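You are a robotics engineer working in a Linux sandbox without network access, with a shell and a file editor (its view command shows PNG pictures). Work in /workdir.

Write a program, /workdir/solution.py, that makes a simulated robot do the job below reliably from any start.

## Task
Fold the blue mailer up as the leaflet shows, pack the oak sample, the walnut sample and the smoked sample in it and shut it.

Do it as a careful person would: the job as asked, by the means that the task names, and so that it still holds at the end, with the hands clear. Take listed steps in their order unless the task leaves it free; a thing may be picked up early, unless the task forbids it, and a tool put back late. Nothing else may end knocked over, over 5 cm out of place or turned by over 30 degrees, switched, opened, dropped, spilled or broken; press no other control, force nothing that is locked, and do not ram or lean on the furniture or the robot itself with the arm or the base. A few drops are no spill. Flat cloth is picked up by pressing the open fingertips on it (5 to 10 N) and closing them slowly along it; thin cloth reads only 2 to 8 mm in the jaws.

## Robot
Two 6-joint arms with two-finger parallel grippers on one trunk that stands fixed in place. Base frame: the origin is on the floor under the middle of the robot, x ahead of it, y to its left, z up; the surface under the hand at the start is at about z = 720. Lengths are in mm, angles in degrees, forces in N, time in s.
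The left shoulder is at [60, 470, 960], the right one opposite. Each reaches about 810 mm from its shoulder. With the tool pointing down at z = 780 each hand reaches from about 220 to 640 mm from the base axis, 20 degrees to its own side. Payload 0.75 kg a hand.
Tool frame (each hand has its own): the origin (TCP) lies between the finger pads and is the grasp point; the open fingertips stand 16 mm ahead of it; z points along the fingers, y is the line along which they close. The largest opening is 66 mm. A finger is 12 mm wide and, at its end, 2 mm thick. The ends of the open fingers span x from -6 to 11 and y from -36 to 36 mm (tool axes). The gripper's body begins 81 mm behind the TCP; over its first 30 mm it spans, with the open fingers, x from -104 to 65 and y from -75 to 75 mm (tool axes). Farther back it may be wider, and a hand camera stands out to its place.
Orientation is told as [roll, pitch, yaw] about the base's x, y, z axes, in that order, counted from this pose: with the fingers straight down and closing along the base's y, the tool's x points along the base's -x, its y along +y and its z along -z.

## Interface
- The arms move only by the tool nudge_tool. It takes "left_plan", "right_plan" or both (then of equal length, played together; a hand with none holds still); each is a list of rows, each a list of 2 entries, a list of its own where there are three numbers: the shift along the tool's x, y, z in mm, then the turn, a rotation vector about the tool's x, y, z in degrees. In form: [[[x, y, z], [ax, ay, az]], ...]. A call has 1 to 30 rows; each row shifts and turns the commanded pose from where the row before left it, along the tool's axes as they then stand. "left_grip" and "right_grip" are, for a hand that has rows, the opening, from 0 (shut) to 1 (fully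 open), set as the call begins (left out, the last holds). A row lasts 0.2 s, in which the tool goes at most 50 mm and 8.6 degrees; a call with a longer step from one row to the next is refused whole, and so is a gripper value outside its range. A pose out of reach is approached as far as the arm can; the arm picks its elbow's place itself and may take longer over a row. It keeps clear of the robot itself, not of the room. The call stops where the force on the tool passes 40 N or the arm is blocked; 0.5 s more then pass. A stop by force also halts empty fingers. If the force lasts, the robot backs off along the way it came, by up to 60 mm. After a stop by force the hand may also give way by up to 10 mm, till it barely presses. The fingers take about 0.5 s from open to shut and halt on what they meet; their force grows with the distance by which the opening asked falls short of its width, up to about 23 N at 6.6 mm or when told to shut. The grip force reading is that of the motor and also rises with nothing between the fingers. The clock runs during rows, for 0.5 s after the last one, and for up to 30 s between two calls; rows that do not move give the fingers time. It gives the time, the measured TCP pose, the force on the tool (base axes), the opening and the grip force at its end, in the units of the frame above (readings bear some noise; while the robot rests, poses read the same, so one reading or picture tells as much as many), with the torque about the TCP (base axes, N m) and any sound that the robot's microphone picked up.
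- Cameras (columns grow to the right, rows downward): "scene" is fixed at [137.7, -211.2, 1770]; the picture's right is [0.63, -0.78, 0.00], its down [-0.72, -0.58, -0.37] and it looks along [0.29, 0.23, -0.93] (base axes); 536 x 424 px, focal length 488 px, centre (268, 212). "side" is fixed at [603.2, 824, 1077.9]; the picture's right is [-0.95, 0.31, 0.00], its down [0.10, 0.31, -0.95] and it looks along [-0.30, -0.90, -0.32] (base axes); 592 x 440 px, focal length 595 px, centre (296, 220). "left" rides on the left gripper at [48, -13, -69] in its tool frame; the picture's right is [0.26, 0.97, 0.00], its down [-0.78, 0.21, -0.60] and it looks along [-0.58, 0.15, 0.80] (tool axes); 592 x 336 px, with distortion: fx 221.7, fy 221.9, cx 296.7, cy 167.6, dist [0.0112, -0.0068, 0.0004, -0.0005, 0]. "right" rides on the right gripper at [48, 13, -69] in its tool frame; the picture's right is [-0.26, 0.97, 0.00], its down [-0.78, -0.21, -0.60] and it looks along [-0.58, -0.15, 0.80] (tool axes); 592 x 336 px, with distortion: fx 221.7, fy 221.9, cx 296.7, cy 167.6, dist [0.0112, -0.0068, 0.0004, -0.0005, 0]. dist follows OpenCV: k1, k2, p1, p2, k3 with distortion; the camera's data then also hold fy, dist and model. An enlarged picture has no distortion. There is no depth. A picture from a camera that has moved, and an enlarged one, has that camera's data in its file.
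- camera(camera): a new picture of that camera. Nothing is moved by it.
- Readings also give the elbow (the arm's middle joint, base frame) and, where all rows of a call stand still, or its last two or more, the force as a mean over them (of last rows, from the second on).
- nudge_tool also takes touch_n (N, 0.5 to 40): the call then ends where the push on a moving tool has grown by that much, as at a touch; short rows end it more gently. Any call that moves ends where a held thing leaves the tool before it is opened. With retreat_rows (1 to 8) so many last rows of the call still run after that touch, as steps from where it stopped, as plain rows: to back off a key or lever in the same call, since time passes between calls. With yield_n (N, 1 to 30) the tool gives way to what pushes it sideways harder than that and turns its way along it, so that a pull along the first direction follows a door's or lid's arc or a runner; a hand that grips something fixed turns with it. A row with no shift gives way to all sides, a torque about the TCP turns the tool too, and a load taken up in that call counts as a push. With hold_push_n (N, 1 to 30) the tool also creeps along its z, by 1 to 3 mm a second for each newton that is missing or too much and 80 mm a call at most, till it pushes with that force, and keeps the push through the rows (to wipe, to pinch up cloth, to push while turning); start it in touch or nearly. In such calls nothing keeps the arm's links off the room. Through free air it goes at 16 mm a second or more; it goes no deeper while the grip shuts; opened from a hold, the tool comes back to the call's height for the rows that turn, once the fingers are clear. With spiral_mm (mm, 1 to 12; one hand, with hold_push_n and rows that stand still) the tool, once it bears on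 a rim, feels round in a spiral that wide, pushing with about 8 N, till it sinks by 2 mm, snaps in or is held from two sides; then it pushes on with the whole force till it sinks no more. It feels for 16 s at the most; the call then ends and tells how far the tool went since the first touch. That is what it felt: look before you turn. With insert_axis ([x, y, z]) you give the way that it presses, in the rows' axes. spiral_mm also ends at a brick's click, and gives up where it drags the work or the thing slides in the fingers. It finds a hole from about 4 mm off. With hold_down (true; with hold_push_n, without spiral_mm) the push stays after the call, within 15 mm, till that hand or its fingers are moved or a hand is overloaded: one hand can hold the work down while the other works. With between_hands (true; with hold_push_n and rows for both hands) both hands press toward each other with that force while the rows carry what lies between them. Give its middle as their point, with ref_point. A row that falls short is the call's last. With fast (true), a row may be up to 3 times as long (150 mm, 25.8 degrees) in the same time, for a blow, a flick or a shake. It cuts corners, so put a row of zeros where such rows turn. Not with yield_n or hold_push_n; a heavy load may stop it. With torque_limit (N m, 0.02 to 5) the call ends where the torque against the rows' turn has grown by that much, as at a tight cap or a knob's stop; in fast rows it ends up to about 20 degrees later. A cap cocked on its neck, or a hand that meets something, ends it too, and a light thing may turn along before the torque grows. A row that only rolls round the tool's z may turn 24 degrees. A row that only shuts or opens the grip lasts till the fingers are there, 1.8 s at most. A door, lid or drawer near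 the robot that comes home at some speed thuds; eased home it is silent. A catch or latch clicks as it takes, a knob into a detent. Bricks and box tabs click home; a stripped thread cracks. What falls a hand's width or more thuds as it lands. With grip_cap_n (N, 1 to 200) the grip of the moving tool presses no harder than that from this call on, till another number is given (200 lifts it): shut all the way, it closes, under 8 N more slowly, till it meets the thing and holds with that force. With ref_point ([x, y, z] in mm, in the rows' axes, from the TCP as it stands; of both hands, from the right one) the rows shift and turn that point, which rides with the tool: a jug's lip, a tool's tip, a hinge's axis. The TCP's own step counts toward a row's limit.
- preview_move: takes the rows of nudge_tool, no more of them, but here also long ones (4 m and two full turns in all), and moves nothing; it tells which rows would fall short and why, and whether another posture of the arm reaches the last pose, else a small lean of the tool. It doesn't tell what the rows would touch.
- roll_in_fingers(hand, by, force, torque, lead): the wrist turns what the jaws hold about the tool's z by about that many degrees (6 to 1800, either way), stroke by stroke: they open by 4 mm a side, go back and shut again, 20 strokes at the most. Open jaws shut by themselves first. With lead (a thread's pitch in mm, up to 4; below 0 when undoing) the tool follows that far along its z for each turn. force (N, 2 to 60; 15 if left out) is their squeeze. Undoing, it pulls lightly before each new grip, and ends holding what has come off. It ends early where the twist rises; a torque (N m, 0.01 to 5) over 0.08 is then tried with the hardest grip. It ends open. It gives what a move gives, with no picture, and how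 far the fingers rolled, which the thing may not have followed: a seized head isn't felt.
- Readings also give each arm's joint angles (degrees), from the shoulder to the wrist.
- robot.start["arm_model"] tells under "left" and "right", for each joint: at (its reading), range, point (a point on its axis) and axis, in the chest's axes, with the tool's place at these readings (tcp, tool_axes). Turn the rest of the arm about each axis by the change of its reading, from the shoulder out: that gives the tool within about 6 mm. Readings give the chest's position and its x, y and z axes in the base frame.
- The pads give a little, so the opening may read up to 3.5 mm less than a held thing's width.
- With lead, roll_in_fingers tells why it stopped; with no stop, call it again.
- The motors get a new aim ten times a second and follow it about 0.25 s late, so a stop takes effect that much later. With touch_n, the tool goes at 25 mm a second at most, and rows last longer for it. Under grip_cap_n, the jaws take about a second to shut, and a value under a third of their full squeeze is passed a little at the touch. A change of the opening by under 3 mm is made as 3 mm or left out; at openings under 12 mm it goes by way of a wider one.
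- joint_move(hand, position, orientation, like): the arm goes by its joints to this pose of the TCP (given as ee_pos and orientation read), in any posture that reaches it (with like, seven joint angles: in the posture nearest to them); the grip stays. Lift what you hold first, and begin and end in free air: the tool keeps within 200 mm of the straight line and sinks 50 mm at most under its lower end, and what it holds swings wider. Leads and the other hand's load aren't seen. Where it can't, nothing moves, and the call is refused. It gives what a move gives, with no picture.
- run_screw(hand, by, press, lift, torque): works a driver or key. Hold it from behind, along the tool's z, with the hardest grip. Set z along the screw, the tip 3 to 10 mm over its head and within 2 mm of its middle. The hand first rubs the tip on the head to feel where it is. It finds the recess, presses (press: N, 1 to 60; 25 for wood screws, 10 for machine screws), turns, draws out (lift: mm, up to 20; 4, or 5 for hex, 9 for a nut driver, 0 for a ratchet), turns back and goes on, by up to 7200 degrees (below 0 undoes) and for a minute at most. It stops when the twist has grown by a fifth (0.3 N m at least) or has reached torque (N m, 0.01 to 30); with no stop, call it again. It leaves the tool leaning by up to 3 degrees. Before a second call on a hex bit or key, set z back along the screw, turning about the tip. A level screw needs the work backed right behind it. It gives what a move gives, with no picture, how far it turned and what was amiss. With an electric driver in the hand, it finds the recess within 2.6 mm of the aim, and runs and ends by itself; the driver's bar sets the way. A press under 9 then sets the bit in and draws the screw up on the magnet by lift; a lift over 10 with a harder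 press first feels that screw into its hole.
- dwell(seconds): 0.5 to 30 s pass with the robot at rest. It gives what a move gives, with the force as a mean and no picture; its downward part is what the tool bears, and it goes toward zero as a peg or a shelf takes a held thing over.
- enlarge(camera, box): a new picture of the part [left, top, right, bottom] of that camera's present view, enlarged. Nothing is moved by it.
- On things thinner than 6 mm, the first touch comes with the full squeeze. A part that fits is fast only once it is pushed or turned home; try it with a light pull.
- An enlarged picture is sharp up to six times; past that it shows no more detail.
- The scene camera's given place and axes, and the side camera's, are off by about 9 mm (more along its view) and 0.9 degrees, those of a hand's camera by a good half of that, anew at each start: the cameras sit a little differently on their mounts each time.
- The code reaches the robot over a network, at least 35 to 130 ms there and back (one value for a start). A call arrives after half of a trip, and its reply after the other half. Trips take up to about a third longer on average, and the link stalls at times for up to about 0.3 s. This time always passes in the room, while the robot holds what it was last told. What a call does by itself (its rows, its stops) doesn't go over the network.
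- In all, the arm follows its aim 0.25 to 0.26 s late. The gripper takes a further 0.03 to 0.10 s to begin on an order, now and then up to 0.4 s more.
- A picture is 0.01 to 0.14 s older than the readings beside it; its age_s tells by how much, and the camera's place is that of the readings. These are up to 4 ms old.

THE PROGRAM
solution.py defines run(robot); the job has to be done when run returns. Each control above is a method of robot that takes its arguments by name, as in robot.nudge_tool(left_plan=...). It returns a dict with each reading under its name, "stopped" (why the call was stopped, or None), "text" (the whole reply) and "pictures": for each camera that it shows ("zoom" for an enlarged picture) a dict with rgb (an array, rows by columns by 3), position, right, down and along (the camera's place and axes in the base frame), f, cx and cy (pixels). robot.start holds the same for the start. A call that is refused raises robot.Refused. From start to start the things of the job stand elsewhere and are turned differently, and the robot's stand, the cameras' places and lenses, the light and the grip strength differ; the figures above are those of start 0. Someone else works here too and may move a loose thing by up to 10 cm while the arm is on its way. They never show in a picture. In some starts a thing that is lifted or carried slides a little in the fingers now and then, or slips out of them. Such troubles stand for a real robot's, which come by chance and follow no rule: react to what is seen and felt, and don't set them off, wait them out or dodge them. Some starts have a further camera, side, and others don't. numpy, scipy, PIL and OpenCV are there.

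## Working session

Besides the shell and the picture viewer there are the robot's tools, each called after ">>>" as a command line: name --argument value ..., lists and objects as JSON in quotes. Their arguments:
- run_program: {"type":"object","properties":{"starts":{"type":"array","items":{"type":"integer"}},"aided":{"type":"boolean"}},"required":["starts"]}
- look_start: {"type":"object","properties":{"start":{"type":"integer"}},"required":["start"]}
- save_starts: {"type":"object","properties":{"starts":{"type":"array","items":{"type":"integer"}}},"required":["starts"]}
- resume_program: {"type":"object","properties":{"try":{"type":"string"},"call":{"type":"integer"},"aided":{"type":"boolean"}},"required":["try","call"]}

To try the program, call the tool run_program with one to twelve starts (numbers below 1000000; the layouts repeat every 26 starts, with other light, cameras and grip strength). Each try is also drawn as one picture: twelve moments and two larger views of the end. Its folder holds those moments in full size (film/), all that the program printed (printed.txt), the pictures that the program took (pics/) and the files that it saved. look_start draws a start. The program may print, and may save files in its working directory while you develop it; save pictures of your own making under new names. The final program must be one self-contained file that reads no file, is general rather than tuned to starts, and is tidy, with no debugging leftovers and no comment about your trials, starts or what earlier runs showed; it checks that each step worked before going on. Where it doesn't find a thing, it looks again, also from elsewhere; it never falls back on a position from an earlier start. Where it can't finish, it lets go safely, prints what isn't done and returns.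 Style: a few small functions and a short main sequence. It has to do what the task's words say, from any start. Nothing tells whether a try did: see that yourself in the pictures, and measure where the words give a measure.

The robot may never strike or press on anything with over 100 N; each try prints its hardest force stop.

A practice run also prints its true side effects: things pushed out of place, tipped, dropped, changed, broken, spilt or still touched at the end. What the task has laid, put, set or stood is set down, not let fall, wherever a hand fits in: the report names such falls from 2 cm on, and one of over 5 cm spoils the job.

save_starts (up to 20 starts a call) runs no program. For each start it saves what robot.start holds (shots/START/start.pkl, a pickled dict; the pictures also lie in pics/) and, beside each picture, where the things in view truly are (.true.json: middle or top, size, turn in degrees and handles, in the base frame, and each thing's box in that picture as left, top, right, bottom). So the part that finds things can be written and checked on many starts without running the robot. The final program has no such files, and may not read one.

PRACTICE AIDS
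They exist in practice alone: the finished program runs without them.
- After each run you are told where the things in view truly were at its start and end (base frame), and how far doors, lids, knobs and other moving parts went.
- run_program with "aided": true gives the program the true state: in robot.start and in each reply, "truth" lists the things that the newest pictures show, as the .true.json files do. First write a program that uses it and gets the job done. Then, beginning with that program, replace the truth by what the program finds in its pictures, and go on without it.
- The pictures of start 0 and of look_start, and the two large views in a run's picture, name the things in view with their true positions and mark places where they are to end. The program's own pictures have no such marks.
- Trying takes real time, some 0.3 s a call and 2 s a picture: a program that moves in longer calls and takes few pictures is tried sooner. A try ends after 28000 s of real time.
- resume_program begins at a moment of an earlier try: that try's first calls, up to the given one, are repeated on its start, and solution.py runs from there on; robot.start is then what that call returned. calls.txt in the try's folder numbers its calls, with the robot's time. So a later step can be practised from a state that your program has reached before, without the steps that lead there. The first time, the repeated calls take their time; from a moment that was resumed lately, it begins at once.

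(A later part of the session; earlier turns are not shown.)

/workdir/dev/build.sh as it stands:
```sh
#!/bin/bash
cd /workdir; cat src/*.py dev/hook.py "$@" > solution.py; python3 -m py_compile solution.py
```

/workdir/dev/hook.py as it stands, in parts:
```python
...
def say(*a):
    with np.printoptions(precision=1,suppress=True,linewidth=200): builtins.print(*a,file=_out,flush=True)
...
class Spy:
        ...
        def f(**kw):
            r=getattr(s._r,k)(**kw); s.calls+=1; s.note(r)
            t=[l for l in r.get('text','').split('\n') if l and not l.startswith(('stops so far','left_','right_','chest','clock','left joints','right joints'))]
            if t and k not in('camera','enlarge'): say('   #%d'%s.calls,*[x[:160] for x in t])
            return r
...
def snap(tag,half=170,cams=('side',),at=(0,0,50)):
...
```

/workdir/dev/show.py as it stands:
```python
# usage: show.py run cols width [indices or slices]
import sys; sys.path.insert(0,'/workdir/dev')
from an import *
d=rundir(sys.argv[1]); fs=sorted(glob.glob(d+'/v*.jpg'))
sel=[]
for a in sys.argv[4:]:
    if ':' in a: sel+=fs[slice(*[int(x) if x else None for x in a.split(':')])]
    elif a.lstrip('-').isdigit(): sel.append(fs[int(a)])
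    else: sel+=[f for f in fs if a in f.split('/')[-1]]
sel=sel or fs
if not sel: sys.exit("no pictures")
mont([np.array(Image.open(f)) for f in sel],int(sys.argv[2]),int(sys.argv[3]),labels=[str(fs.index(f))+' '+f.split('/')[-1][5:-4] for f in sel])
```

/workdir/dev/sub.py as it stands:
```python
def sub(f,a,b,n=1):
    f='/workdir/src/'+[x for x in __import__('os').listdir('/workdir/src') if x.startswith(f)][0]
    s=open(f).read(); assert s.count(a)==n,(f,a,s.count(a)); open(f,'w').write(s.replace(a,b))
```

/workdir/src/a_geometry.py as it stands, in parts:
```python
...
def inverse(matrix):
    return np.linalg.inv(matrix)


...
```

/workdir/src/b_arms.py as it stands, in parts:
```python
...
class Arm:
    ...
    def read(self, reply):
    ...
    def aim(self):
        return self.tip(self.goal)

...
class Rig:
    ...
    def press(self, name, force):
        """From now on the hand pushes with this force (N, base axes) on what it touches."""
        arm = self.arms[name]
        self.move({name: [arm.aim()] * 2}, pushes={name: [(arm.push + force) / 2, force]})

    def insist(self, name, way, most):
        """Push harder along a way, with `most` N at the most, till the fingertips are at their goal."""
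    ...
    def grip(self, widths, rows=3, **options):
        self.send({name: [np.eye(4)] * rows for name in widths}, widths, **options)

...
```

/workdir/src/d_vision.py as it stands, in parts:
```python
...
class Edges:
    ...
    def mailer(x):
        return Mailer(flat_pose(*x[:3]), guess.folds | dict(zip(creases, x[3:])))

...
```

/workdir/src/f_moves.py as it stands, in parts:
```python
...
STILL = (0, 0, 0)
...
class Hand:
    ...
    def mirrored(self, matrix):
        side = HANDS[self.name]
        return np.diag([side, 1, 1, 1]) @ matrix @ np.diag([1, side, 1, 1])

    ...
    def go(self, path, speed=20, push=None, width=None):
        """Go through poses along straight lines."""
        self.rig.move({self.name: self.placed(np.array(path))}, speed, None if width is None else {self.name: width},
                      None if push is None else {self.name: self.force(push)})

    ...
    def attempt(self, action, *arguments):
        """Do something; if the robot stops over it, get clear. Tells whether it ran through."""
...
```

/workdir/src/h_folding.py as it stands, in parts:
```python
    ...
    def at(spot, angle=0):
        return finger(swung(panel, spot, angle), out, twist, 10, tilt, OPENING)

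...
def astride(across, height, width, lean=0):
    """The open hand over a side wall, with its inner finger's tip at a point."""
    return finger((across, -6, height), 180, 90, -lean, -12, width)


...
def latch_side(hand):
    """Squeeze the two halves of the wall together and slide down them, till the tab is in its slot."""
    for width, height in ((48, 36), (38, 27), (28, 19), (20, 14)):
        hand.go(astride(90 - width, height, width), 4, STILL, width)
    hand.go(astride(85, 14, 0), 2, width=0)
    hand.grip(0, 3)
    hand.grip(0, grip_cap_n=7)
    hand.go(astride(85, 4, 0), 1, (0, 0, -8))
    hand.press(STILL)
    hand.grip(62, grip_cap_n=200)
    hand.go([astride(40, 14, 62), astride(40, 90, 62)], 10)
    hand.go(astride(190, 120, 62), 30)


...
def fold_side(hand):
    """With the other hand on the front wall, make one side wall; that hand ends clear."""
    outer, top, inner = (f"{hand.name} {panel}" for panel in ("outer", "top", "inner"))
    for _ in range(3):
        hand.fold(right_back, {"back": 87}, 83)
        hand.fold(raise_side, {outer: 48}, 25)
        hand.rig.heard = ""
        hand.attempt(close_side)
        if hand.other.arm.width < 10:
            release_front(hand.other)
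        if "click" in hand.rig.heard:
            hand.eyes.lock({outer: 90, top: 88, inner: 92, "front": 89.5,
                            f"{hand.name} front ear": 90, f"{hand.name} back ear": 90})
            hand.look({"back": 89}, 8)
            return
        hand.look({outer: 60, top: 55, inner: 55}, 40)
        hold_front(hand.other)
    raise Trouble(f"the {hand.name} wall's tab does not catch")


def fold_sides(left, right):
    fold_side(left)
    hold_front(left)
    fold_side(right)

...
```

```bash
cd /workdir; cut -c1-200 runs/051_start31/log.txt; python3 dev/show.py 51 4 480 0:22:2
```

```text
#470 t1053 right close_side
#474 snap roll_side_1620 T(376,0,-89.0 tilt 0) bw=89 fw=90 lbe=89 lfe=89 liw=96 low=90 lwt=83
      err [-3.8  1.9  2.6] w 59.7
#477 snap roll_side_1621 T(376,1,-89.0 tilt 0) fw=90 lbe=89 lfe=89 liw=96 low=90 lwt=83 rfe=94 riw=4 row=87 rwt=5
      err [-1.2  0.2  2.8] w 59.5
#480 snap roll_side_1622 T(376,1,-89.0 tilt 0) fw=90 lfe=89 liw=96 low=90 lwt=83 rbe=90 rfe=94 riw=12 row=90 rwt=61
      err [ 0.6 -0.3 -0.1] w 59.5
#488 snap roll_side_1624 T(376,5,-89.0 tilt 0) bw=89 fw=90 liw=96 lwt=83 rbe=89 rfe=93 riw=32 row=89 rwt=98
      err [0.9 0.7 1.3] w 59.7
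#491 snap latch_side_1630 T(375,-1,-89.0 tilt 0) bw=89 fw=90 liw=96 lwt=83 rbe=89 rfe=93 riw=26 row=89 rwt=98
      err [2.1 1.1 1.9] w 48.0
#494 snap latch_side_1630 T(377,6,-89.0 tilt 0) bw=89 fw=90 liw=96 lwt=83 rbe=89 rfe=92 riw=39 row=89 rwt=98
      err [-5.   2.5  6.2] w 38.1
#497 snap latch_side_1630 T(377,5,-89.0 tilt 0) bw=89 fw=90 liw=96 lwt=83 rbe=89 rfe=90 riw=55 row=89 rwt=98
      err [-5.7  2.8  6.3] w 28.3
#500 snap latch_side_1630 T(377,8,-89.0 tilt 0) bw=89 fw=90 lfe=89 liw=96 rbe=89 rfe=89 riw=65 row=89 rwt=97
      err [-8.9  3.  10.1] w 21.7
#503 snap latch_side_1631 T(377,6,-89.0 tilt 0) bw=89 fw=90 lfe=89 liw=96 rbe=89 rfe=89 riw=81 row=89 rwt=85
      err [-10.6   3.2  10.2] w 17.9
#508 snap latch_side_1634 T(378,4,-89.0 tilt 0) bw=89 fw=90 lfe=89 liw=96 rbe=89 rfe=89 riw=82 row=89 rwt=84
      err [-10.2   3.6   9. ] w 20.9
#513 snap latch_side_1637 T(377,19,-89.0 tilt 0) bw=89 fw=90 rbe=87 rfe=89 riw=47 row=52 rwt=56
      err [ 2.  -0.4 -2.3] w 61.8
#516 snap latch_side_1638 T(377,19,-89.0 tilt 0) low=90 lwt=83 rbe=87 rfe=89 riw=47 row=52 rwt=56
      err [-1.   2.   2.3] w 61.8
#517 snap end T(377,19,-89.0 tilt 0) low=90 lwt=83 rbe=87 rfe=89 riw=47 row=52 rwt=56
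PRINT The mailer is folded, packed and shut.
== end #517 t1103 real 42
```

View /workdir/dev/a.png

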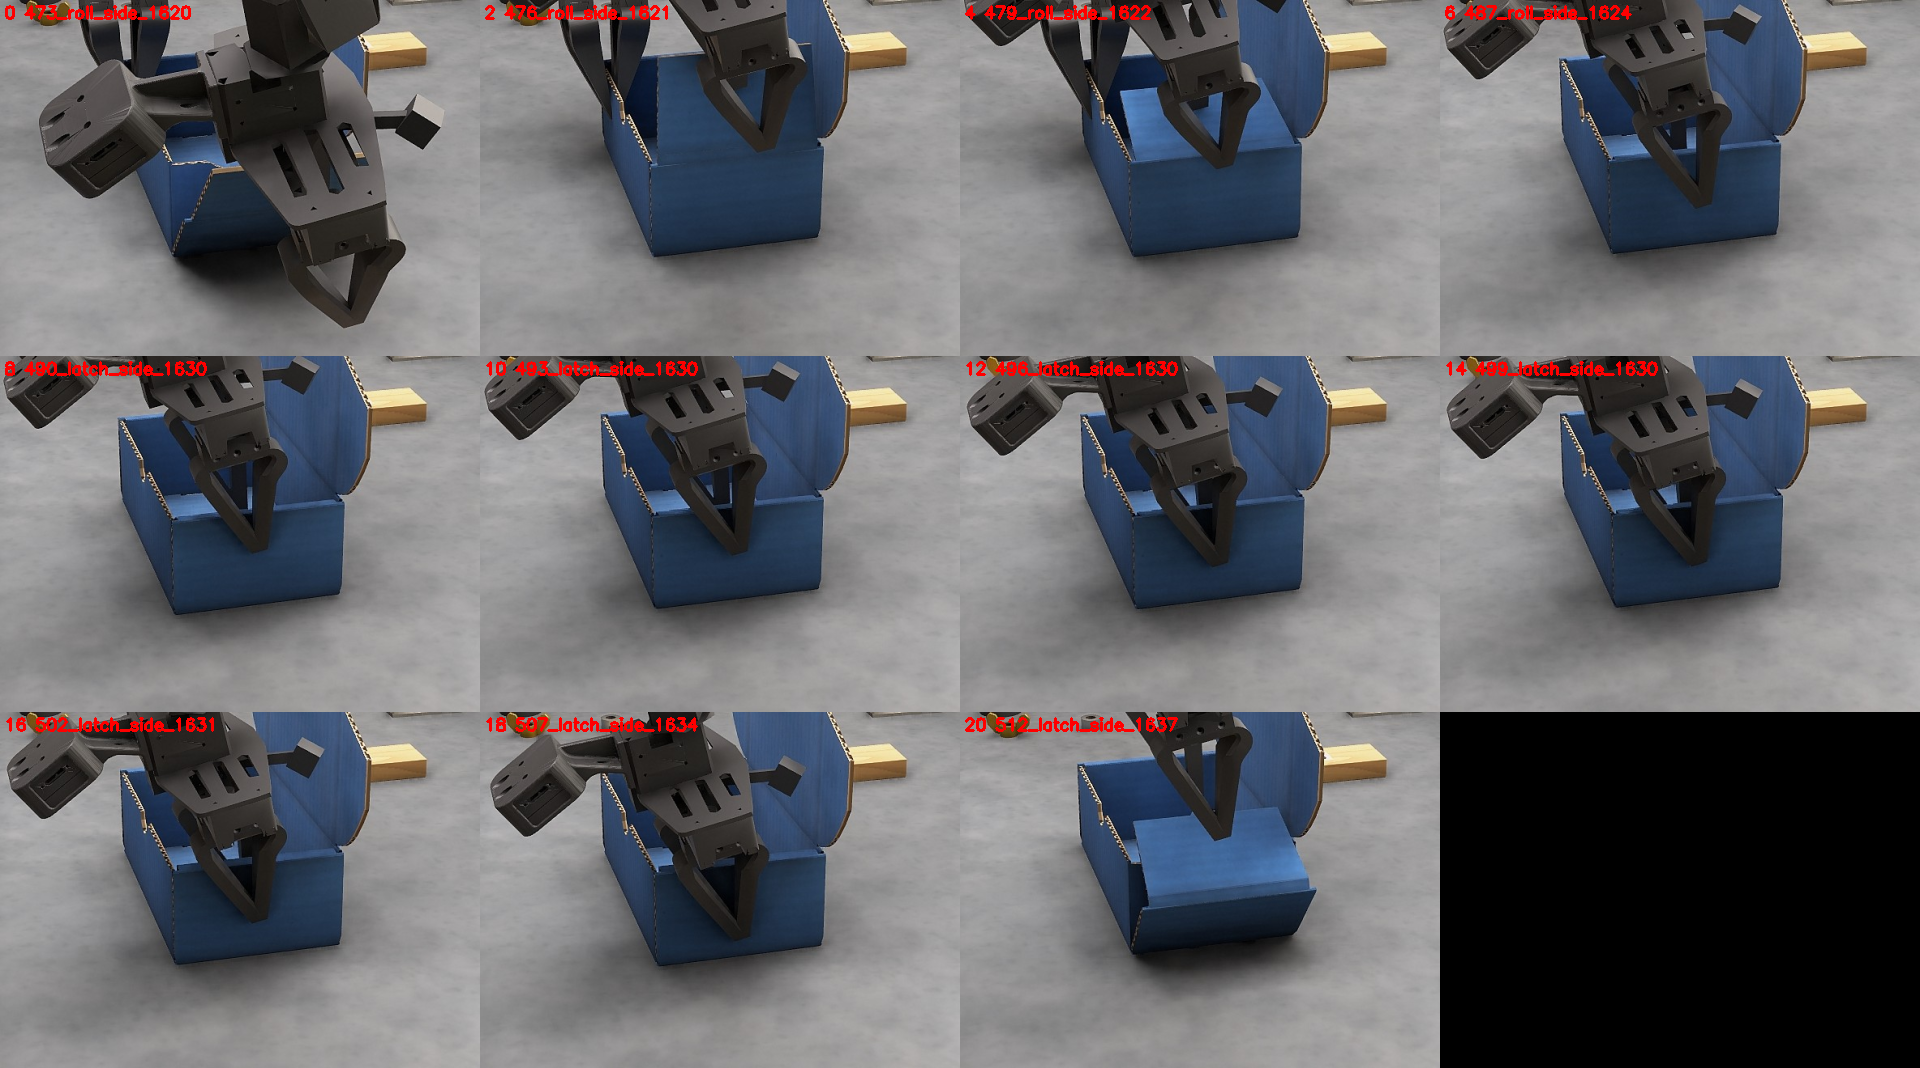

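```bash
cd /workdir; grep -A1 -E "snap (roll|latch)|heard" runs/049_start18/log.txt | grep -v "^--" | sed -E 's/ (bw|fw|lbe|lfe|rbe|rfe|rlw)=[-0-9]+//g' | cut -c1-130 | paste - - | cut -c1-190; sed -n 424,434p runs/050_start31/calls.txt | cut -c1-200; sed -n 404,412p runs/050_start38/calls.txt | cut -c1-200
```

```text
#436 snap roll_side_1610 T(371,-2,-90.0 tilt 0)	      err [1.4 2.9 0.3] w 60.2
#438 snap roll_side_1611 T(371,-2,-90.0 tilt 0) liw=4 low=87 lwt=4	      err [ 2.6 -0.2 -1.5] w 59.8
#440 snap roll_side_1612 T(371,-2,-90.0 tilt 0) liw=11 low=90 lwt=69	      err [ 3.1  1.6 -4.2] w 59.8
#447 snap roll_side_1614 T(371,-6,-90.0 tilt 0) liw=43 low=89 lwt=94	      err [ 2.4  0.8 -4.3] w 60.2
#449 snap latch_side_1620 T(371,2,-91.0 tilt 1) liw=38 low=89 lwt=93	      err [ 3.5  2.3 -2.6] w 48.6
#451 snap latch_side_1620 T(373,-6,-91.0 tilt 0) liw=48 low=89 lwt=95	      err [-3.1  3.9  1.6] w 36.2
#453 snap latch_side_1620 T(373,-3,-91.0 tilt 0) liw=64 low=89 lwt=96	      err [ 0.   3.9 -1.2] w 26.6
#455 snap latch_side_1620 T(374,-5,-91.0 tilt 0) liw=78 low=89 lwt=87	      err [-3.5  4.7  3.6] w 21.1
#457 snap latch_side_1621 T(373,-6,-91.0 tilt 0) liw=110 low=90 lwt=71	      err [-3.5  4.4  2.4] w 8.3
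   #460 heard: click	#461 snap latch_side_1624 T(374,-5,-91.0 tilt 0) liw=99 low=90 lwt=81
      err [-3.2  4.8 11.6] w 8.6	#465 snap latch_side_1627 T(376,-8,-90.0 tilt 0) liw=98 low=90 lwt=82
      err [ 4.4 -0.7 -5.5] w 61.4	#467 snap latch_side_1628 T(376,-8,-90.0 tilt 0) liw=98 low=90 lwt=82
      err [ 1.8  3.  -0.8] w 61.4	#509 snap roll_side_1610 T(377,3,-87.0 tilt 0) liw=98 low=90 lwt=82
      err [ 0.4 -2.9 -0.6] w 59.8	#511 snap roll_side_1611 T(380,6,-85.0 tilt 0) liw=98 low=90 lwt=82 riw=4 row=87 rwt=4
      err [-0.1  1.2  1.5] w 59.5	#513 snap roll_side_1612 T(379,5,-86.0 tilt 0) liw=98 low=90 lwt=82 riw=12 row=90 rwt=63
      err [ 0.6  1.  -1.6] w 59.5	#520 snap roll_side_1614 T(380,10,-86.0 tilt 0) liw=98 lwt=82 riw=32 row=89 rwt=98
      err [0.5 2.6 0. ] w 59.8	#522 snap latch_side_1620 T(381,5,-85.0 tilt 0) liw=98 lwt=82 riw=27 row=89 rwt=98
      err [-0.3  3.4  0.4] w 48.0	#524 snap latch_side_1620 T(381,8,-86.0 tilt 0) liw=98 lwt=82 riw=44 row=89 rwt=98
      err [-1.4  1.7  1.1] w 37.8	#526 snap latch_side_1620 T(381,8,-86.0 tilt 0) liw=98 lwt=82 riw=58 row=89 rwt=98
      err [-2.9  2.4  2.3] w 27.8	#528 snap latch_side_1620 T(382,10,-86.0 tilt 0) liw=98 riw=70 row=89 rwt=93
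      err [-6.4  2.7  6.7] w 21.8	#530 snap latch_side_1621 T(384,11,-87.0 tilt 1) liw=98 riw=108 row=90 rwt=72
      err [-5.9  4.5  7.9] w 8.3	   #533 heard: click
#534 snap latch_side_1624 T(385,9,-88.0 tilt 0) liw=98 riw=97 row=90 rwt=83	      err [-4.3  3.   1.5] w 9.3
#538 snap latch_side_1627 T(387,8,-88.0 tilt 0) lwt=82 riw=97 row=90 rwt=83	      err [0.3 2.6 1.1] w 62.4
#540 snap latch_side_1628 T(387,8,-88.0 tilt 0) liw=98 low=90 lwt=82 riw=97 row=90 rwt=83	      err [1.4 1.4 0.6] w 62.4
424 970.9 s nudge_tool
425 972.0 s nudge_tool
426 973.9 s nudge_tool
427 975.4 s nudge_tool
428 976.9 s nudge_tool
429 978.0 s nudge_tool
430 979.4 s nudge_tool
431 982.2 s nudge_tool
432 983.2 s nudge_tool
433 985.0 s nudge_tool
434 987.6 s nudge_tool
404 872.8 s nudge_tool
405 874.0 s nudge_tool
406 875.4 s nudge_tool
407 876.6 s nudge_tool
408 877.7 s nudge_tool
409 879.1 s nudge_tool
410 881.9 s nudge_tool
411 882.8 s nudge_tool
412 884.6 s nudge_tool
```

```bash
cd /workdir; cat > dev/s1.py <<'EOF'
exec(open('/workdir/dev/sub.py').read())
sub('h','''    for width, height in ((48, 36), (38, 27), (28, 19), (20, 14)):
        hand.go(astride(90 - width, height, width), 4, STILL, width)
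    hand.go(astride(85, 14, 0), 2, width=0)
    hand.grip(0, 3)
    hand.grip(0, grip_cap_n=7)
    hand.go(astride(85, 4, 0), 1, (0, 0, -8))
    hand.press(STILL)
    hand.grip(62, grip_cap_n=200)
    hand.go([astride(40, 14, 62), astride(40, 90, 62)], 10)
''','''    hand.rig.heard = ""
    for width, height in ((48, 33), (38, 24), (30, 17)):
        hand.go(astride(90 - width, height, width), 4, (0, 0, -3), width)
    for depth in (13, 10, 8, 8):
        hand.go(astride(64, depth, 26), 4, (0, 0, -4), 26)
        hand.insist((0, 0, -1), 14)
        hand.press(STILL)
        hand.go(astride(85, depth, 0), 3, width=0)
        hand.grip(0, 3)
        hand.grip(0, grip_cap_n=7)
        hand.go(astride(85, 4, 0), 1, (0, 0, -8))
        hand.press(STILL)
        hand.grip(26, 1, grip_cap_n=200)
        if "click" in hand.rig.heard:
            break
    hand.go(astride(52, 14, 62), 8, width=62)
    hand.go([astride(45, 30, 62), astride(40, 90, 62)], 10)
''')
sub('h','''        hand.rig.heard = ""
        hand.attempt(close_side)
''','''        hand.rig.heard = ""
        hand.attempt(close_side)
''')
sub('h','''    hand.rig.heard = ""
    for width, height in ((48, 33)''','''    for width, height in ((48, 33)''')
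EOF
python3 dev/s1.py; cat > dev/x.py <<'EOF'
RESUME=(50,470,31); UPTO=6
def FIRST(l,r):
    r.rig.heard=''; r.attempt(close_side); snap('end',130)
def _watch(name):
    g=getattr(Hand,name)
    def f2(self,*a,**k):
        g(self,*a,**k); f=traceback.extract_stack()[-2]
        if f.name in('latch_side',): snap('%s_%d'%(name,f.lineno),110,('side',),(60,0,40)); say('      err',(self.at()-self.mirrored(inverse(self.eyes.mailer.place)@self.arm.aim()))[:3,3],'w',self.arm.width,'push',self.arm.push)
    setattr(Hand,name,f2)
for _k in('go','insist'): _watch(_k)
EOF
dev/build.sh dev/x.py
```

```text
(no output)
```

>>> resume_program --try "050_start31" --call 470 --aided true

```text
start 31: the program ran to its end; ended at 1108 s after 40 calls; force stops 0; side effects: none; picture: runs/052_start31/film.png
truly, at the start (base frame, mm): blue mailer middle [320.0, -88.0, 721.0], turned -113.0 degrees; oak sample middle [417.0, 249.0, 728.0], turned -126.0 degrees; blue mailer inside top [323.0, -89.0, 723.0], turned -113.0 degrees; walnut sample middle [523.0, 43.0, 728.0], turned 32.0 degrees; smoked sample middle [481.0, -346.0, 728.0], turned -169.0 degrees; blue mailer left inner wall middle [392.0, 83.0, 721.0], turned to -0.0 degrees (shut 90.0, open 0.0); blue mailer left wall top middle [379.0, 53.0, 721.0], turned to -0.0 degrees (shut 90.0, open 0.0); blue mailer left front ear middle [288.0, 43.0, 721.0], turned to -0.0 degrees (shut 90.0, open 0.0); blue mailer right back ear middle [352.0, -218.0, 721.0], turned to 0.0 degrees (shut 90.0, open 0.0); blue mailer left outer wall middle [366.0, 22.0, 721.0], turned to -0.0 degrees (shut 90.0, open 0.0); blue mailer right lid wing middle [431.0, -243.0, 721.0], turned to 0.0 degrees (shut 90.0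, open 0.0); blue mailer right outer wall middle [273.0, -197.0, 721.0], turned to -0.0 degrees (shut 90.0, open 0.0); blue mailer back wall middle [395.0, -120.0, 721.0], turned to -0.0 degrees (shut 90.0, open 0.0); blue mailer right wall top middle [260.0, -228.0, 721.0], turned to -0.0 degrees (shut 90.0, open 0.0); blue mailer lid middle [469.0, -151.0, 721.0], turned to -0.0 degrees (shut 90.0, open 0.0); blue mailer right inner wall middle [247.0, -259.0, 721.0], turned to -0.0 degrees (shut 90.0, open 0.0)
truly, at the end (base frame, mm): blue mailer middle [380.0, 2.0, 721.0], turned -90.0 degrees; oak sample middle [546.0, 205.0, 728.0], turned -179.0 degrees; blue mailer inside top [384.0, 2.0, 723.0], turned -90.0 degrees; walnut sample middle [554.0, -422.0, 728.0], turned 25.0 degrees; smoked sample middle [481.0, -346.0, 728.0], turned -169.0 degrees; blue mailer right lid wing middle [432.0, -98.0, 833.0], turned to 0.8 degrees (shut 90.0, open 0.0); blue mailer right wall top middle [380.0, -84.0, 783.0], turned to 82.5 degrees (shut 90.0, open 0.0); blue mailer right outer wall middle [380.0, -87.0, 752.0], turned to 89.6 degrees (shut 90.0, open 0.0); blue mailer right inner wall middle [380.0, -80.0, 754.0], turned to 96.8 degrees (shut 90.0, open 0.0); blue mailer right front ear middle [351.0, -83.0, 751.0], turned to 89.4 degrees (shut 90.0, open 0.0); blue mailer right back ear middle [409.0, -84.0, 751.0], turned to 89.4 degrees (shut 90.0, open 0.0); blue mailer left lid wing middle [432.0, 101.0, 832.0], turned to 1.2 degrees (shut 90.0, open 0.0); steel collar middle [373.0, 370.0, 725.0], turned 180.0 degrees; brass wing nut middle [298.0, 368.0, 730.0], turned -20.0 degrees; blue mailer left wall top middle [380.0, 87.0, 783.0], turned to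 82.8 degrees (shut 90.0, open 0.0); six-sided core middle [458.0, 435.0, 798.0], turned -90.0 degrees
truly, parts that move: blue mailer left inner wall turns from 90 (shut) to 0 (open) degrees: -0 at the start, -0 to 96.5 on the way, 96.5 at the end; blue mailer left wall top turns from 90 (shut) to 0 (open) degrees: -0 at the start, -0 to 82.8 on the way, 82.8 at the end; blue mailer left front ear turns from 90 (shut) to 0 (open) degrees: -0 at the start, -0 to 89.4 on the way, 89.4 at the end; blue mailer right back ear turns from 90 (shut) to 0 (open) degrees: 0 at the start, 0 to 90.1 on the way, 89.4 at the end; blue mailer left outer wall turns from 90 (shut) to 0 (open) degrees: -0 at the start, -0 to 89.6 on the way, 89.6 at the end; blue mailer right lid wing turns from 90 (shut) to 0 (open) degrees: 0 at the start, 0 to 0.9 on the way, 0.8 at the end; blue mailer right outer wall turns from 90 (shut) to 0 (open) degrees: -0 at the start, -0 to 90.4 on the way, 89.6 at the end; blue mailer back wall turns from 90 (shut) to 0 (open) degrees: -0 at the start, -0 to 89.4 on the way, 89.4 at the end
The mailer is folded, packed and shut.
```

```bash
cd /workdir; sed -E 's/ (bw|fw|lbe|lfe|rbe|rfe|rlw|liw|low|lwt)=[-0-9]+//g' runs/052_start31/log.txt | cut -c1-130
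```

```text
#470 t1053 right close_side
#482 snap go_1630 T(375,-2,-89.0 tilt 0) riw=33 row=89 rwt=98
      err [ 2.7  0.2 -1.5] w 47.8 push [ 0.  0. -3.]
#484 snap go_1630 T(376,3,-89.0 tilt 0) riw=46 row=89 rwt=98
      err [-2.2 -0.1  1. ] w 38.0 push [ 0.  0. -3.]
#486 snap go_1630 T(376,1,-89.0 tilt 0) riw=58 row=89 rwt=98
      err [-1.6 -0.2 -0.2] w 30.2 push [ 0.  0. -3.]
#488 snap go_1632 T(376,3,-89.0 tilt 0) riw=64 row=89 rwt=97
      err [-2.7 -0.1  2.6] w 25.0 push [ 0.  0. -4.]
#494 snap insist_1633 T(376,3,-89.0 tilt 0) riw=64 row=89 rwt=97
      err [-3.1  0.1  0.9] w 25.4 push [ 0.   0.  -8.1]
#497 snap go_1635 T(377,3,-89.0 tilt 0) riw=109 row=90 rwt=71
      err [-3.   2.2  2.6] w 8.3 push [0. 0. 0.]
   #500 heard: click
#501 snap go_1638 T(379,-1,-90.0 tilt 0) riw=98 row=90 rwt=83
      err [ 0.7  1.1 -0.9] w 9.1 push [ 0.  0. -8.]
#505 snap go_1643 T(380,2,-90.0 tilt 0) riw=97 row=90 rwt=82
      err [ 1.5  0.2 -1.1] w 62.1 push [0. 0. 0.]
#507 snap go_1644 T(380,2,-90.0 tilt 0) riw=97 row=90 rwt=82
      err [ 2.7 -0.1 -1.9] w 62.1 push [0. 0. 0.]
#509 snap go_1645 T(380,2,-90.0 tilt 0) riw=97 row=90 rwt=82
      err [-1.4  2.2  1.5] w 62.1 push [0. 0. 0.]
#510 snap end T(380,2,-90.0 tilt 0) riw=97 row=90 rwt=82
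PRINT The mailer is folded, packed and shut.
== end #510 t1108 real 39
```

```bash
cd /workdir
cat > dev/x.py <<'EOF'
SNAP=True
def _watch(name,where):
    g=getattr(Hand,name)
    def f2(self,*a,**k):
        g(self,*a,**k); f=traceback.extract_stack()[-2]
        if f.name in where: snap('%s_%d'%(f.name,f.lineno),130); say('      err',(self.at()-self.mirrored(inverse(self.eyes.mailer.place)@self.arm.aim()))[:3,3],'w',self.arm.width,'push',self.arm.push)
    setattr(Hand,name,f2)
_watch('go',('tuck_in',)); _watch('insist',('latch_side',))
EOF
dev/build.sh dev/x.py
```

```text
(no output)
```

>>> run_program --starts '[26,27,28,30,32,33,34,35,36,40,68,55]' --aided true

```text
start 26: the program ran to its end; ended at 1544 s after 724 calls; force stops 0; side effects: none; picture: runs/053_start26/film.png
truly, at the start (base frame, mm): blue mailer middle [249.0, 24.0, 721.0], turned -79.0 degrees; oak sample middle [539.0, 302.0, 728.0], turned 167.0 degrees; blue mailer inside top [253.0, 25.0, 723.0], turned -79.0 degrees; walnut sample middle [531.0, 206.0, 728.0], turned 27.0 degrees; smoked sample middle [434.0, -335.0, 728.0], turned -165.0 degrees; blue mailer right wall top middle [279.0, -125.0, 721.0], turned to -0.0 degrees (shut 90.0, open 0.0); blue mailer right back ear middle [349.0, -65.0, 721.0], turned to 0.0 degrees (shut 90.0, open 0.0); blue mailer right inner wall middle [286.0, -158.0, 721.0], turned to -0.0 degrees (shut 90.0, open 0.0); blue mailer right outer wall middle [273.0, -92.0, 721.0], turned to -0.0 degrees (shut 90.0, open 0.0); blue mailer left back ear middle [307.0, 146.0, 721.0], turned to 0.0 degrees (shut 90.0, open 0.0); blue mailer right lid wing middle [428.0, -41.0, 721.0], turned to 0.0 degrees (shut 90.0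, open 0.0); blue mailer left lid wing middle [389.0, 154.0, 721.0], turned to 0.0 degrees (shut 90.0, open 0.0); blue mailer right front ear middle [191.0, -97.0, 721.0], turned to -0.0 degrees (shut 90.0, open 0.0); blue mailer left outer wall middle [226.0, 141.0, 721.0], turned to -0.0 degrees (shut 90.0, open 0.0); blue mailer left wall top middle [220.0, 174.0, 721.0], turned to -0.0 degrees (shut 90.0, open 0.0); blue mailer back wall middle [330.0, 41.0, 721.0], turned to -0.0 degrees (shut 90.0, open 0.0)
truly, at the end (base frame, mm): blue mailer middle [369.0, 1.0, 721.0], turned -89.0 degrees; oak sample middle [368.0, 30.0, 731.0], turned -180.0 degrees; blue mailer inside top [373.0, 1.0, 723.0], turned -89.0 degrees; walnut sample middle [366.0, -24.0, 731.0], turned -180.0 degrees; smoked sample middle [369.0, 1.0, 747.0], turned -1.0 degrees; blue mailer left wall top middle [368.0, 86.0, 782.0], turned to 94.4 degrees (shut 90.0, open 0.0); blue mailer right wall top middle [370.0, -85.0, 783.0], turned to 81.7 degrees (shut 90.0, open 0.0); blue mailer left outer wall middle [368.0, 89.0, 752.0], turned to 89.6 degrees (shut 90.0, open 0.0); blue mailer left front ear middle [338.0, 85.0, 751.0], turned to 89.4 degrees (shut 90.0, open 0.0); blue mailer left lid wing middle [369.0, 78.0, 758.0], turned to 90.0 degrees (shut 90.0, open 0.0); blue mailer left inner wall middle [368.0, 82.0, 752.0], turned to 84.9 degrees (shut 90.0, open 0.0); blue mailer left back ear middle [396.0, 86.0, 750.0], turned to 89.5 degrees (shut 90.0, open 0.0); blue mailer right outer wall middle [370.0, -88.0, 752.0], turned to 89.6 degrees (shut 90.0, open 0.0); blue mailer right front ear middle [341.0, -85.0, 751.0], turned to 89.4 degrees (shut 90.0, open 0.0); blue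 mailer right inner wall middle [370.0, -81.0, 754.0], turned to 97.6 degrees (shut 90.0, open 0.0); blue mailer right lid wing middle [371.0, -76.0, 758.0], turned to 91.0 degrees (shut 90.0, open 0.0)
truly, parts that move: blue mailer right wall top turns from 90 (shut) to 0 (open) degrees: -0 at the start, -0.2 to 98.4 on the way, 81.7 at the end; blue mailer right back ear turns from 90 (shut) to 0 (open) degrees: 0 at the start, -33.2 to 150.5 on the way, 89.4 at the end; blue mailer right inner wall turns from 90 (shut) to 0 (open) degrees: -0 at the start, -0 to 109.9 on the way, 97.6 at the end; blue mailer right outer wall turns from 90 (shut) to 0 (open) degrees: -0 at the start, -0 to 90.4 on the way, 89.6 at the end; blue mailer left back ear turns from 90 (shut) to 0 (open) degrees: 0 at the start, -33.2 to 151.9 on the way, 89.5 at the end; blue mailer right lid wing turns from 90 (shut) to 0 (open) degrees: 0 at the start, -13.8 to 156.3 on the way, 91 at the end; blue mailer left lid wing turns from 90 (shut) to 0 (open) degrees: 0 at the start, 0 to 154.6 on the way, 90 at the end; blue mailer right front ear turns from 90 (shut) to 0 (open) degrees: -0 at the start, -33.5 to 146.3 on the way, 89.4 at the end
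The mailer is folded, packed and shut.

start 27: the program ran to its end; ended at 887 s after 412 calls; force stops 1, the hardest at 40 N; side effects: none; picture: runs/053_start27/film.png
truly, at the start (base frame, mm): blue mailer middle [321.0, -21.0, 721.0], turned -107.0 degrees; oak sample middle [636.0, 219.0, 728.0], turned 31.0 degrees; blue mailer inside top [325.0, -22.0, 723.0], turned -107.0 degrees; walnut sample middle [521.0, 218.0, 728.0], turned 79.0 degrees; smoked sample middle [570.0, -425.0, 728.0], turned 93.0 degrees; blue mailer right outer wall middle [287.0, -135.0, 721.0], turned to -0.0 degrees (shut 90.0, open 0.0); blue mailer right back ear middle [367.0, -147.0, 721.0], turned to 0.0 degrees (shut 90.0, open 0.0); blue mailer left inner wall middle [375.0, 157.0, 721.0], turned to -0.0 degrees (shut 90.0, open 0.0); blue mailer right wall top middle [277.0, -167.0, 721.0], turned to -0.0 degrees (shut 90.0, open 0.0); blue mailer left wall top middle [365.0, 126.0, 721.0], turned to -0.0 degrees (shut 90.0, open 0.0); blue mailer right inner wall middle [268.0, -199.0, 721.0], turned to -0.0 degrees (shut 90.0, open 0.0); blue mailer back wall middle [400.0, -44.0, 721.0], turned to -0.0 degrees (shut 90.0, open 0.0); blue mailer left outer wall middle [355.0, 93.0, 721.0], turned to -0.0 degrees (shut 90.0, open 0.0); blue mailer right front ear middle [213.0, -101.0, 721.0], turned to -0.0 degrees (shut 90.0, open 0.0); blue mailer right lid wing middle [448.0, -163.0, 721.0], turned to 0.0 degrees (shut 90.0, open 0.0); blue mailer left front ear middle [275.0, 105.0, 721.0], turned to -0.0 degrees (shut 90.0, open 0.0)
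truly, at the end (base frame, mm): blue mailer middle [368.0, -13.0, 721.0], turned -93.0 degrees; oak sample middle [636.0, 219.0, 728.0], turned 31.0 degrees; blue mailer inside top [372.0, -13.0, 723.0], turned -93.0 degrees; walnut sample middle [521.0, 218.0, 728.0], turned 79.0 degrees; smoked sample middle [570.0, -425.0, 728.0], turned 93.0 degrees; blue mailer right inner wall middle [360.0, -198.0, 722.0], turned to 0.2 degrees (shut 90.0, open 0.0); blue mailer right lid wing middle [419.0, -114.0, 832.0], turned to 1.3 degrees (shut 90.0, open 0.0); blue mailer left inner wall middle [376.0, 173.0, 722.0], turned to 0.6 degrees (shut 90.0, open 0.0); blue mailer left lid wing middle [429.0, 84.0, 832.0], turned to -0.0 degrees (shut 90.0, open 0.0); blue mailer right wall top middle [362.0, -166.0, 722.0], turned to 0.1 degrees (shut 90.0, open 0.0); brass wing nut middle [348.0, 368.0, 730.0], turned -20.0 degrees; blue mailer left wall top middle [375.0, 140.0, 722.0], turned to -0.5 degrees (shut 90.0, open 0.0); steel collar middle [423.0, 370.0, 725.0], turned 180.0 degrees; blue mailer right front ear middle [298.0, -112.0, 750.0], turned to -38.9 degrees (shut 90.0, open 0.0); blue mailer right outer wall middle [363.0, -132.0, 722.0], turned to 0.0 degrees (shut 90.0, open 0.0); blue mailer right back ear middle [429.0, -119.0, 750.0], turned to -35.8 degrees (shut 90.0, open 0.0)
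truly, parts that move: blue mailer right outer wall turns from 90 (shut) to 0 (open) degrees: -0 at the start, -0.1 to 0.9 on the way, 0 at the end; blue mailer right back ear turns from 90 (shut) to 0 (open) degrees: 0 at the start, -68.8 to 0.1 on the way, -35.8 at the end; blue mailer left inner wall turns from 90 (shut) to 0 (open) degrees: -0 at the start, -0 to 0.9 on the way, 0.6 at the end; blue mailer right wall top turns from 90 (shut) to 0 (open) degrees: -0 at the start, -0.4 to 0.7 on the way, 0.1 at the end; blue mailer left wall top turns from 90 (shut) to 0 (open) degrees: -0 at the start, -0.8 to 0.3 on the way, -0.5 at the end; blue mailer right inner wall turns from 90 (shut) to 0 (open) degrees: -0 at the start, -0.1 to 0.4 on the way, 0.2 at the end; blue mailer back wall turns from 90 (shut) to 0 (open) degrees: -0 at the start, -0 to 159.6 on the way, 88.5 at the end; blue mailer left outer wall turns from 90 (shut) to 0 (open) degrees: -0 at the start, -0.4 to 0.9 on the way, 0.3 at the end
lift front: stopped in row 9 (left hand): the force on the tool passed its limit at 40 N (the readings are from after the stop); the commanded pose is now the measured one
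Stopped, because the right back ear rests at -34 degrees. Not done: folding the ears in; making the side walls; packing the oak sample; packing the walnut sample; packing the smoked sample; bending the tuck flap and the wings; shutting the lid

start 28: the program ran to its end; ended at 1533 s after 743 calls; force stops 0; side effects: none; picture: runs/053_start28/film.png
truly, at the start (base frame, mm): blue mailer middle [345.0, 123.0, 721.0], turned -123.0 degrees; oak sample middle [430.0, 424.0, 728.0], turned -101.0 degrees; blue mailer inside top [349.0, 121.0, 723.0], turned -123.0 degrees; walnut sample middle [552.0, 236.0, 728.0], turned -84.0 degrees; smoked sample middle [510.0, -160.0, 728.0], turned 179.0 degrees; blue mailer right back ear middle [355.0, -11.0, 721.0], turned to 0.0 degrees (shut 90.0, open 0.0); blue mailer right lid wing middle [429.0, -48.0, 721.0], turned to 0.0 degrees (shut 90.0, open 0.0); blue mailer right outer wall middle [281.0, 23.0, 721.0], turned to -0.0 degrees (shut 90.0, open 0.0); blue mailer right wall top middle [263.0, -6.0, 721.0], turned to -0.0 degrees (shut 90.0, open 0.0); blue mailer right inner wall middle [245.0, -33.0, 721.0], turned to -0.0 degrees (shut 90.0, open 0.0); blue mailer back wall middle [414.0, 79.0, 721.0], turned to -0.0 degrees (shut 90.0, open 0.0); blue mailer lid middle [482.0, 36.0, 721.0], turned to -0.0 degrees (shut 90.0, open 0.0); blue mailer right front ear middle [219.0, 76.0, 721.0], turned to -0.0 degrees (shut 90.0, open 0.0); blue mailer left front ear middle [335.0, 257.0, 721.0], turned to -0.0 degrees (shut 90.0, open 0.0); blue mailer tuck flap middle [547.0, -6.0, 721.0], turned to -0.0 degrees (shut 90.0, open 0.0); blue mailer front wall middle [276.0, 167.0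, 721.0], turned to 0.0 degrees (shut 90.0, open 0.0)
truly, at the end (base frame, mm): blue mailer middle [380.0, 2.0, 721.0], turned -89.0 degrees; oak sample middle [384.0, 34.0, 731.0], turned 180.0 degrees; blue mailer inside top [384.0, 3.0, 723.0], turned -89.0 degrees; walnut sample middle [381.0, -22.0, 731.0], turned 1.0 degrees; smoked sample middle [386.0, 3.0, 747.0], turned -179.0 degrees; blue mailer left wall top middle [378.0, 88.0, 783.0], turned to 88.3 degrees (shut 90.0, open 0.0); blue mailer right wall top middle [382.0, -83.0, 783.0], turned to 80.6 degrees (shut 90.0, open 0.0); blue mailer left outer wall middle [378.0, 91.0, 752.0], turned to 89.5 degrees (shut 90.0, open 0.0); blue mailer left front ear middle [349.0, 87.0, 751.0], turned to 89.4 degrees (shut 90.0, open 0.0); blue mailer right outer wall middle [382.0, -86.0, 752.0], turned to 89.6 degrees (shut 90.0, open 0.0); blue mailer left inner wall middle [378.0, 84.0, 753.0], turned to 91.1 degrees (shut 90.0, open 0.0); blue mailer left lid wing middle [380.0, 78.0, 758.0], turned to 92.7 degrees (shut 90.0, open 0.0); blue mailer right front ear middle [352.0, -83.0, 751.0], turned to 89.5 degrees (shut 90.0, open 0.0); blue mailer left back ear middle [407.0, 88.0, 750.0], turned to 89.5 degrees (shut 90.0, open 0.0); blue mailer right inner wall middle [382.0, -79.0, 754.0], turned to 98.7 degrees (shut 90.0, open 0.0); blue mailer right lid wing middle [383.0, -75.0, 758.0], turned to 89.4 degrees (shut 90.0, open 0.0)
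truly, parts that move: blue mailer right back ear turns from 90 (shut) to 0 (open) degrees: 0 at the start, -28.8 to 152.7 on the way, 89.5 at the end; blue mailer right lid wing turns from 90 (shut) to 0 (open) degrees: 0 at the start, -15.6 to 153.5 on the way, 89.4 at the end; blue mailer right outer wall turns from 90 (shut) to 0 (open) degrees: -0 at the start, -0 to 90.4 on the way, 89.6 at the end; blue mailer right wall top turns from 90 (shut) to 0 (open) degrees: -0 at the start, -0.2 to 98.2 on the way, 80.6 at the end; blue mailer right inner wall turns from 90 (shut) to 0 (open) degrees: -0 at the start, -0 to 106.8 on the way, 98.7 at the end; blue mailer back wall turns from 90 (shut) to 0 (open) degrees: -0 at the start, -0 to 148.6 on the way, 91.1 at the end; blue mailer lid turns from 90 (shut) to 0 (open) degrees: -0 at the start, -4.8 to 91.5 on the way, 91.3 at the end; blue mailer right front ear turns from 90 (shut) to 0 (open) degrees: -0 at the start, -29.9 to 158.9 on the way, 89.5 at the end
The mailer is folded, packed and shut.

start 30: the program ran to its end; ended at 1586 s after 762 calls; force stops 0; side effects: none; picture: runs/053_start30/film.png
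truly, at the start (base frame, mm): blue mailer middle [311.0, -6.0, 721.0], turned -100.0 degrees; oak sample middle [375.0, 255.0, 728.0], turned 140.0 degrees; blue mailer inside top [315.0, -7.0, 723.0], turned -100.0 degrees; walnut sample middle [494.0, 227.0, 728.0], turned 91.0 degrees; smoked sample middle [617.0, -228.0, 728.0], turned -7.0 degrees; six-sided core middle [458.0, 485.0, 798.0], turned -90.0 degrees; steel collar middle [373.0, 420.0, 725.0], turned 180.0 degrees; blue mailer left inner wall middle [344.0, 177.0, 721.0], turned to -0.0 degrees (shut 90.0, open 0.0); blue mailer right outer wall middle [290.0, -123.0, 721.0], turned to -0.0 degrees (shut 90.0, open 0.0); blue mailer right front ear middle [212.0, -97.0, 721.0], turned to -0.0 degrees (shut 90.0, open 0.0); blue mailer right wall top middle [283.0, -156.0, 721.0], turned to -0.0 degrees (shut 90.0, open 0.0); blue mailer left wall top middle [338.0, 144.0, 721.0], turned to -0.0 degrees (shut 90.0, open 0.0); brass wing nut middle [298.0, 418.0, 730.0], turned -20.0 degrees; peg block middle [458.0, 485.0, 740.0], turned -90.0 degrees; blue mailer front wall middle [231.0, 9.0, 721.0], turned to 0.0 degrees (shut 90.0, open 0.0); blue mailer right inner wall middle [278.0, -189.0, 721.0], turned to -0.0 degrees (shut 90.0, open 0.0)
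truly, at the end (base frame, mm): blue mailer middle [377.0, 0.0, 721.0], turned -90.0 degrees; oak sample middle [379.0, 32.0, 731.0], turned -3.0 degrees; blue mailer inside top [381.0, 0.0, 723.0], turned -90.0 degrees; walnut sample middle [380.0, -23.0, 731.0], turned 0.0 degrees; smoked sample middle [381.0, 2.0, 747.0], turned -1.0 degrees; blue mailer left wall top middle [378.0, 85.0, 782.0], turned to 94.7 degrees (shut 90.0, open 0.0); blue mailer right wall top middle [377.0, -85.0, 783.0], turned to 81.0 degrees (shut 90.0, open 0.0); blue mailer left outer wall middle [378.0, 89.0, 752.0], turned to 89.6 degrees (shut 90.0, open 0.0); blue mailer left front ear middle [348.0, 85.0, 751.0], turned to 89.4 degrees (shut 90.0, open 0.0); blue mailer left inner wall middle [378.0, 81.0, 752.0], turned to 84.6 degrees (shut 90.0, open 0.0); blue mailer left lid wing middle [379.0, 77.0, 758.0], turned to 90.7 degrees (shut 90.0, open 0.0); blue mailer right outer wall middle [377.0, -89.0, 752.0], turned to 89.6 degrees (shut 90.0, open 0.0); blue mailer right front ear middle [348.0, -85.0, 751.0], turned to 89.4 degrees (shut 90.0, open 0.0); blue mailer left back ear middle [406.0, 85.0, 750.0], turned to 89.5 degrees (shut 90.0, open 0.0); blue mailer right inner wall middle [377.0, -81.0, 754.0], turned to 98.2 degrees (shut 90.0, open 0.0); blue mailer right lid wing middle [378.0, -77.0, 758.0], turned to 89.0 degrees (shut 90.0, open 0.0)
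truly, parts that move: blue mailer left inner wall turns from 90 (shut) to 0 (open) degrees: -0 at the start, -0 to 109.4 on the way, 84.6 at the end; blue mailer right outer wall turns from 90 (shut) to 0 (open) degrees: -0 at the start, -0 to 90.4 on the way, 89.6 at the end; blue mailer right front ear turns from 90 (shut) to 0 (open) degrees: -0 at the start, -27.8 to 153 on the way, 89.4 at the end; blue mailer right wall top turns from 90 (shut) to 0 (open) degrees: -0 at the start, -0.3 to 98.5 on the way, 81 at the end; blue mailer left wall top turns from 90 (shut) to 0 (open) degrees: -0 at the start, -0.6 to 97.4 on the way, 94.7 at the end; blue mailer front wall turns from 90 (shut) to 0 (open) degrees: 0 at the start, 0 to 148.5 on the way, 89.3 at the end; blue mailer right inner wall turns from 90 (shut) to 0 (open) degrees: -0 at the start, -0 to 109.7 on the way, 98.2 at the end; blue mailer right back ear turns from 90 (shut) to 0 (open) degrees: 0 at the start, -31 to 150 on the way, 89.4 at the end
The mailer is folded, packed and shut.

start 32: the program ran to its end; ended at 1301 s after 617 calls; force stops 0; side effects: none; picture: runs/053_start32/film.png
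truly, at the start (base frame, mm): blue mailer middle [304.0, 100.0, 721.0], turned -110.0 degrees; oak sample middle [397.0, 398.0, 728.0], turned 156.0 degrees; blue mailer inside top [308.0, 99.0, 723.0], turned -110.0 degrees; walnut sample middle [555.0, 302.0, 728.0], turned 113.0 degrees; smoked sample middle [386.0, -193.0, 728.0], turned -63.0 degrees; blue mailer right outer wall middle [264.0, -12.0, 721.0], turned to -0.0 degrees (shut 90.0, open 0.0); blue mailer right wall top middle [253.0, -43.0, 721.0], turned to -0.0 degrees (shut 90.0, open 0.0); blue mailer right back ear middle [344.0, -28.0, 721.0], turned to 0.0 degrees (shut 90.0, open 0.0); blue mailer right inner wall middle [242.0, -74.0, 721.0], turned to -0.0 degrees (shut 90.0, open 0.0); blue mailer right front ear middle [192.0, 26.0, 721.0], turned to -0.0 degrees (shut 90.0, open 0.0); blue mailer back wall middle [382.0, 73.0, 721.0], turned to -0.0 degrees (shut 90.0, open 0.0); blue mailer right lid wing middle [424.0, -48.0, 721.0], turned to 0.0 degrees (shut 90.0, open 0.0); blue mailer front wall middle [227.0, 128.0, 721.0], turned to 0.0 degrees (shut 90.0, open 0.0); blue mailer lid middle [457.0, 46.0, 721.0], turned to -0.0 degrees (shut 90.0, open 0.0); six-sided core middle [508.0, 585.0, 798.0], turned -90.0 degrees; brass wing nut middle [348.0, 518.0, 730.0], turned -20.0 degrees
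truly, at the end (base frame, mm): blue mailer middle [387.0, 14.0, 721.0], turned -90.0 degrees; oak sample middle [392.0, 44.0, 731.0], turned -4.0 degrees; blue mailer inside top [391.0, 14.0, 723.0], turned -90.0 degrees; walnut sample middle [395.0, -9.0, 731.0], turned 0.0 degrees; smoked sample middle [558.0, -214.0, 728.0], turned -1.0 degrees; blue mailer left lid wing middle [440.0, 113.0, 832.0], turned to 1.2 degrees (shut 90.0, open 0.0); blue mailer left wall top middle [388.0, 100.0, 783.0], turned to 81.1 degrees (shut 90.0, open 0.0); blue mailer right lid wing middle [439.0, -85.0, 833.0], turned to 0.6 degrees (shut 90.0, open 0.0); blue mailer left outer wall middle [388.0, 103.0, 752.0], turned to 89.6 degrees (shut 90.0, open 0.0); blue mailer left front ear middle [359.0, 100.0, 751.0], turned to 89.5 degrees (shut 90.0, open 0.0); blue mailer left inner wall middle [388.0, 96.0, 754.0], turned to 98.1 degrees (shut 90.0, open 0.0); blue mailer right wall top middle [387.0, -71.0, 783.0], turned to 82.6 degrees (shut 90.0, open 0.0); blue mailer left back ear middle [417.0, 99.0, 751.0], turned to 89.4 degrees (shut 90.0, open 0.0); blue mailer right outer wall middle [387.0, -74.0, 752.0], turned to 89.6 degrees (shut 90.0, open 0.0); blue mailer right inner wall middle [387.0, -67.0, 754.0], turned to 96.7 degrees (shut 90.0, open 0.0); blue mailer right back ear middle [416.0, -71.0, 751.0], turned to 89.4 degrees (shut 90.0, open 0.0)
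truly, parts that move: blue mailer right outer wall turns from 90 (shut) to 0 (open) degrees: -0 at the start, -0 to 90.4 on the way, 89.6 at the end; blue mailer right wall top turns from 90 (shut) to 0 (open) degrees: -0 at the start, -0.3 to 98.5 on the way, 82.6 at the end; blue mailer right back ear turns from 90 (shut) to 0 (open) degrees: 0 at the start, -32.2 to 153.2 on the way, 89.4 at the end; blue mailer right inner wall turns from 90 (shut) to 0 (open) degrees: -0 at the start, -0 to 109.7 on the way, 96.7 at the end; blue mailer right front ear turns from 90 (shut) to 0 (open) degrees: -0 at the start, -28.3 to 156.8 on the way, 89.5 at the end; blue mailer back wall turns from 90 (shut) to 0 (open) degrees: -0 at the start, -0 to 149.4 on the way, 89.4 at the end; blue mailer right lid wing turns from 90 (shut) to 0 (open) degrees: 0 at the start, 0 to 12.9 on the way, 0.6 at the end; blue mailer front wall turns from 90 (shut) to 0 (open) degrees: 0 at the start, 0 to 148.8 on the way, 90.2 at the end
stow: the sample is not in the fingers
Stopped, because the mailer cannot be made out. Not done: packing the smoked sample; bending the tuck flap and the wings; shutting the lid

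start 33: the program ran to its end; ended at 625 s after 313 calls; force stops 1, the hardest at 40 N; side effects: none; picture: runs/053_start33/film.png
truly, at the start (base frame, mm): blue mailer middle [350.0, -101.0, 721.0], turned -97.0 degrees; oak sample middle [438.0, 324.0, 728.0], turned -170.0 degrees; blue mailer inside top [354.0, -102.0, 723.0], turned -97.0 degrees; walnut sample middle [485.0, 185.0, 728.0], turned -5.0 degrees; smoked sample middle [451.0, -335.0, 728.0], turned 119.0 degrees; blue mailer right back ear middle [417.0, -218.0, 721.0], turned to 0.0 degrees (shut 90.0, open 0.0); blue mailer right lid wing middle [499.0, -220.0, 721.0], turned to 0.0 degrees (shut 90.0, open 0.0); blue mailer right outer wall middle [335.0, -219.0, 721.0], turned to -0.0 degrees (shut 90.0, open 0.0); blue mailer right wall top middle [331.0, -253.0, 721.0], turned to -0.0 degrees (shut 90.0, open 0.0); blue mailer back wall middle [432.0, -112.0, 721.0], turned to -0.0 degrees (shut 90.0, open 0.0); blue mailer right inner wall middle [327.0, -286.0, 721.0], turned to -0.0 degrees (shut 90.0, open 0.0); blue mailer lid middle [511.0, -122.0, 721.0], turned to -0.0 degrees (shut 90.0, open 0.0); blue mailer left inner wall middle [374.0, 83.0, 721.0], turned to -0.0 degrees (shut 90.0, open 0.0); blue mailer left wall top middle [369.0, 50.0, 721.0], turned to -0.0 degrees (shut 90.0, open 0.0); blue mailer tuck flap middle [587.0, -131.0, 721.0], turned to -0.0 degrees (shut 90.0, open 0.0); blue mailer right front ear middle [257.0, -198.0, 721.0], turned to -0.0 degrees (shut 90.0, open 0.0)
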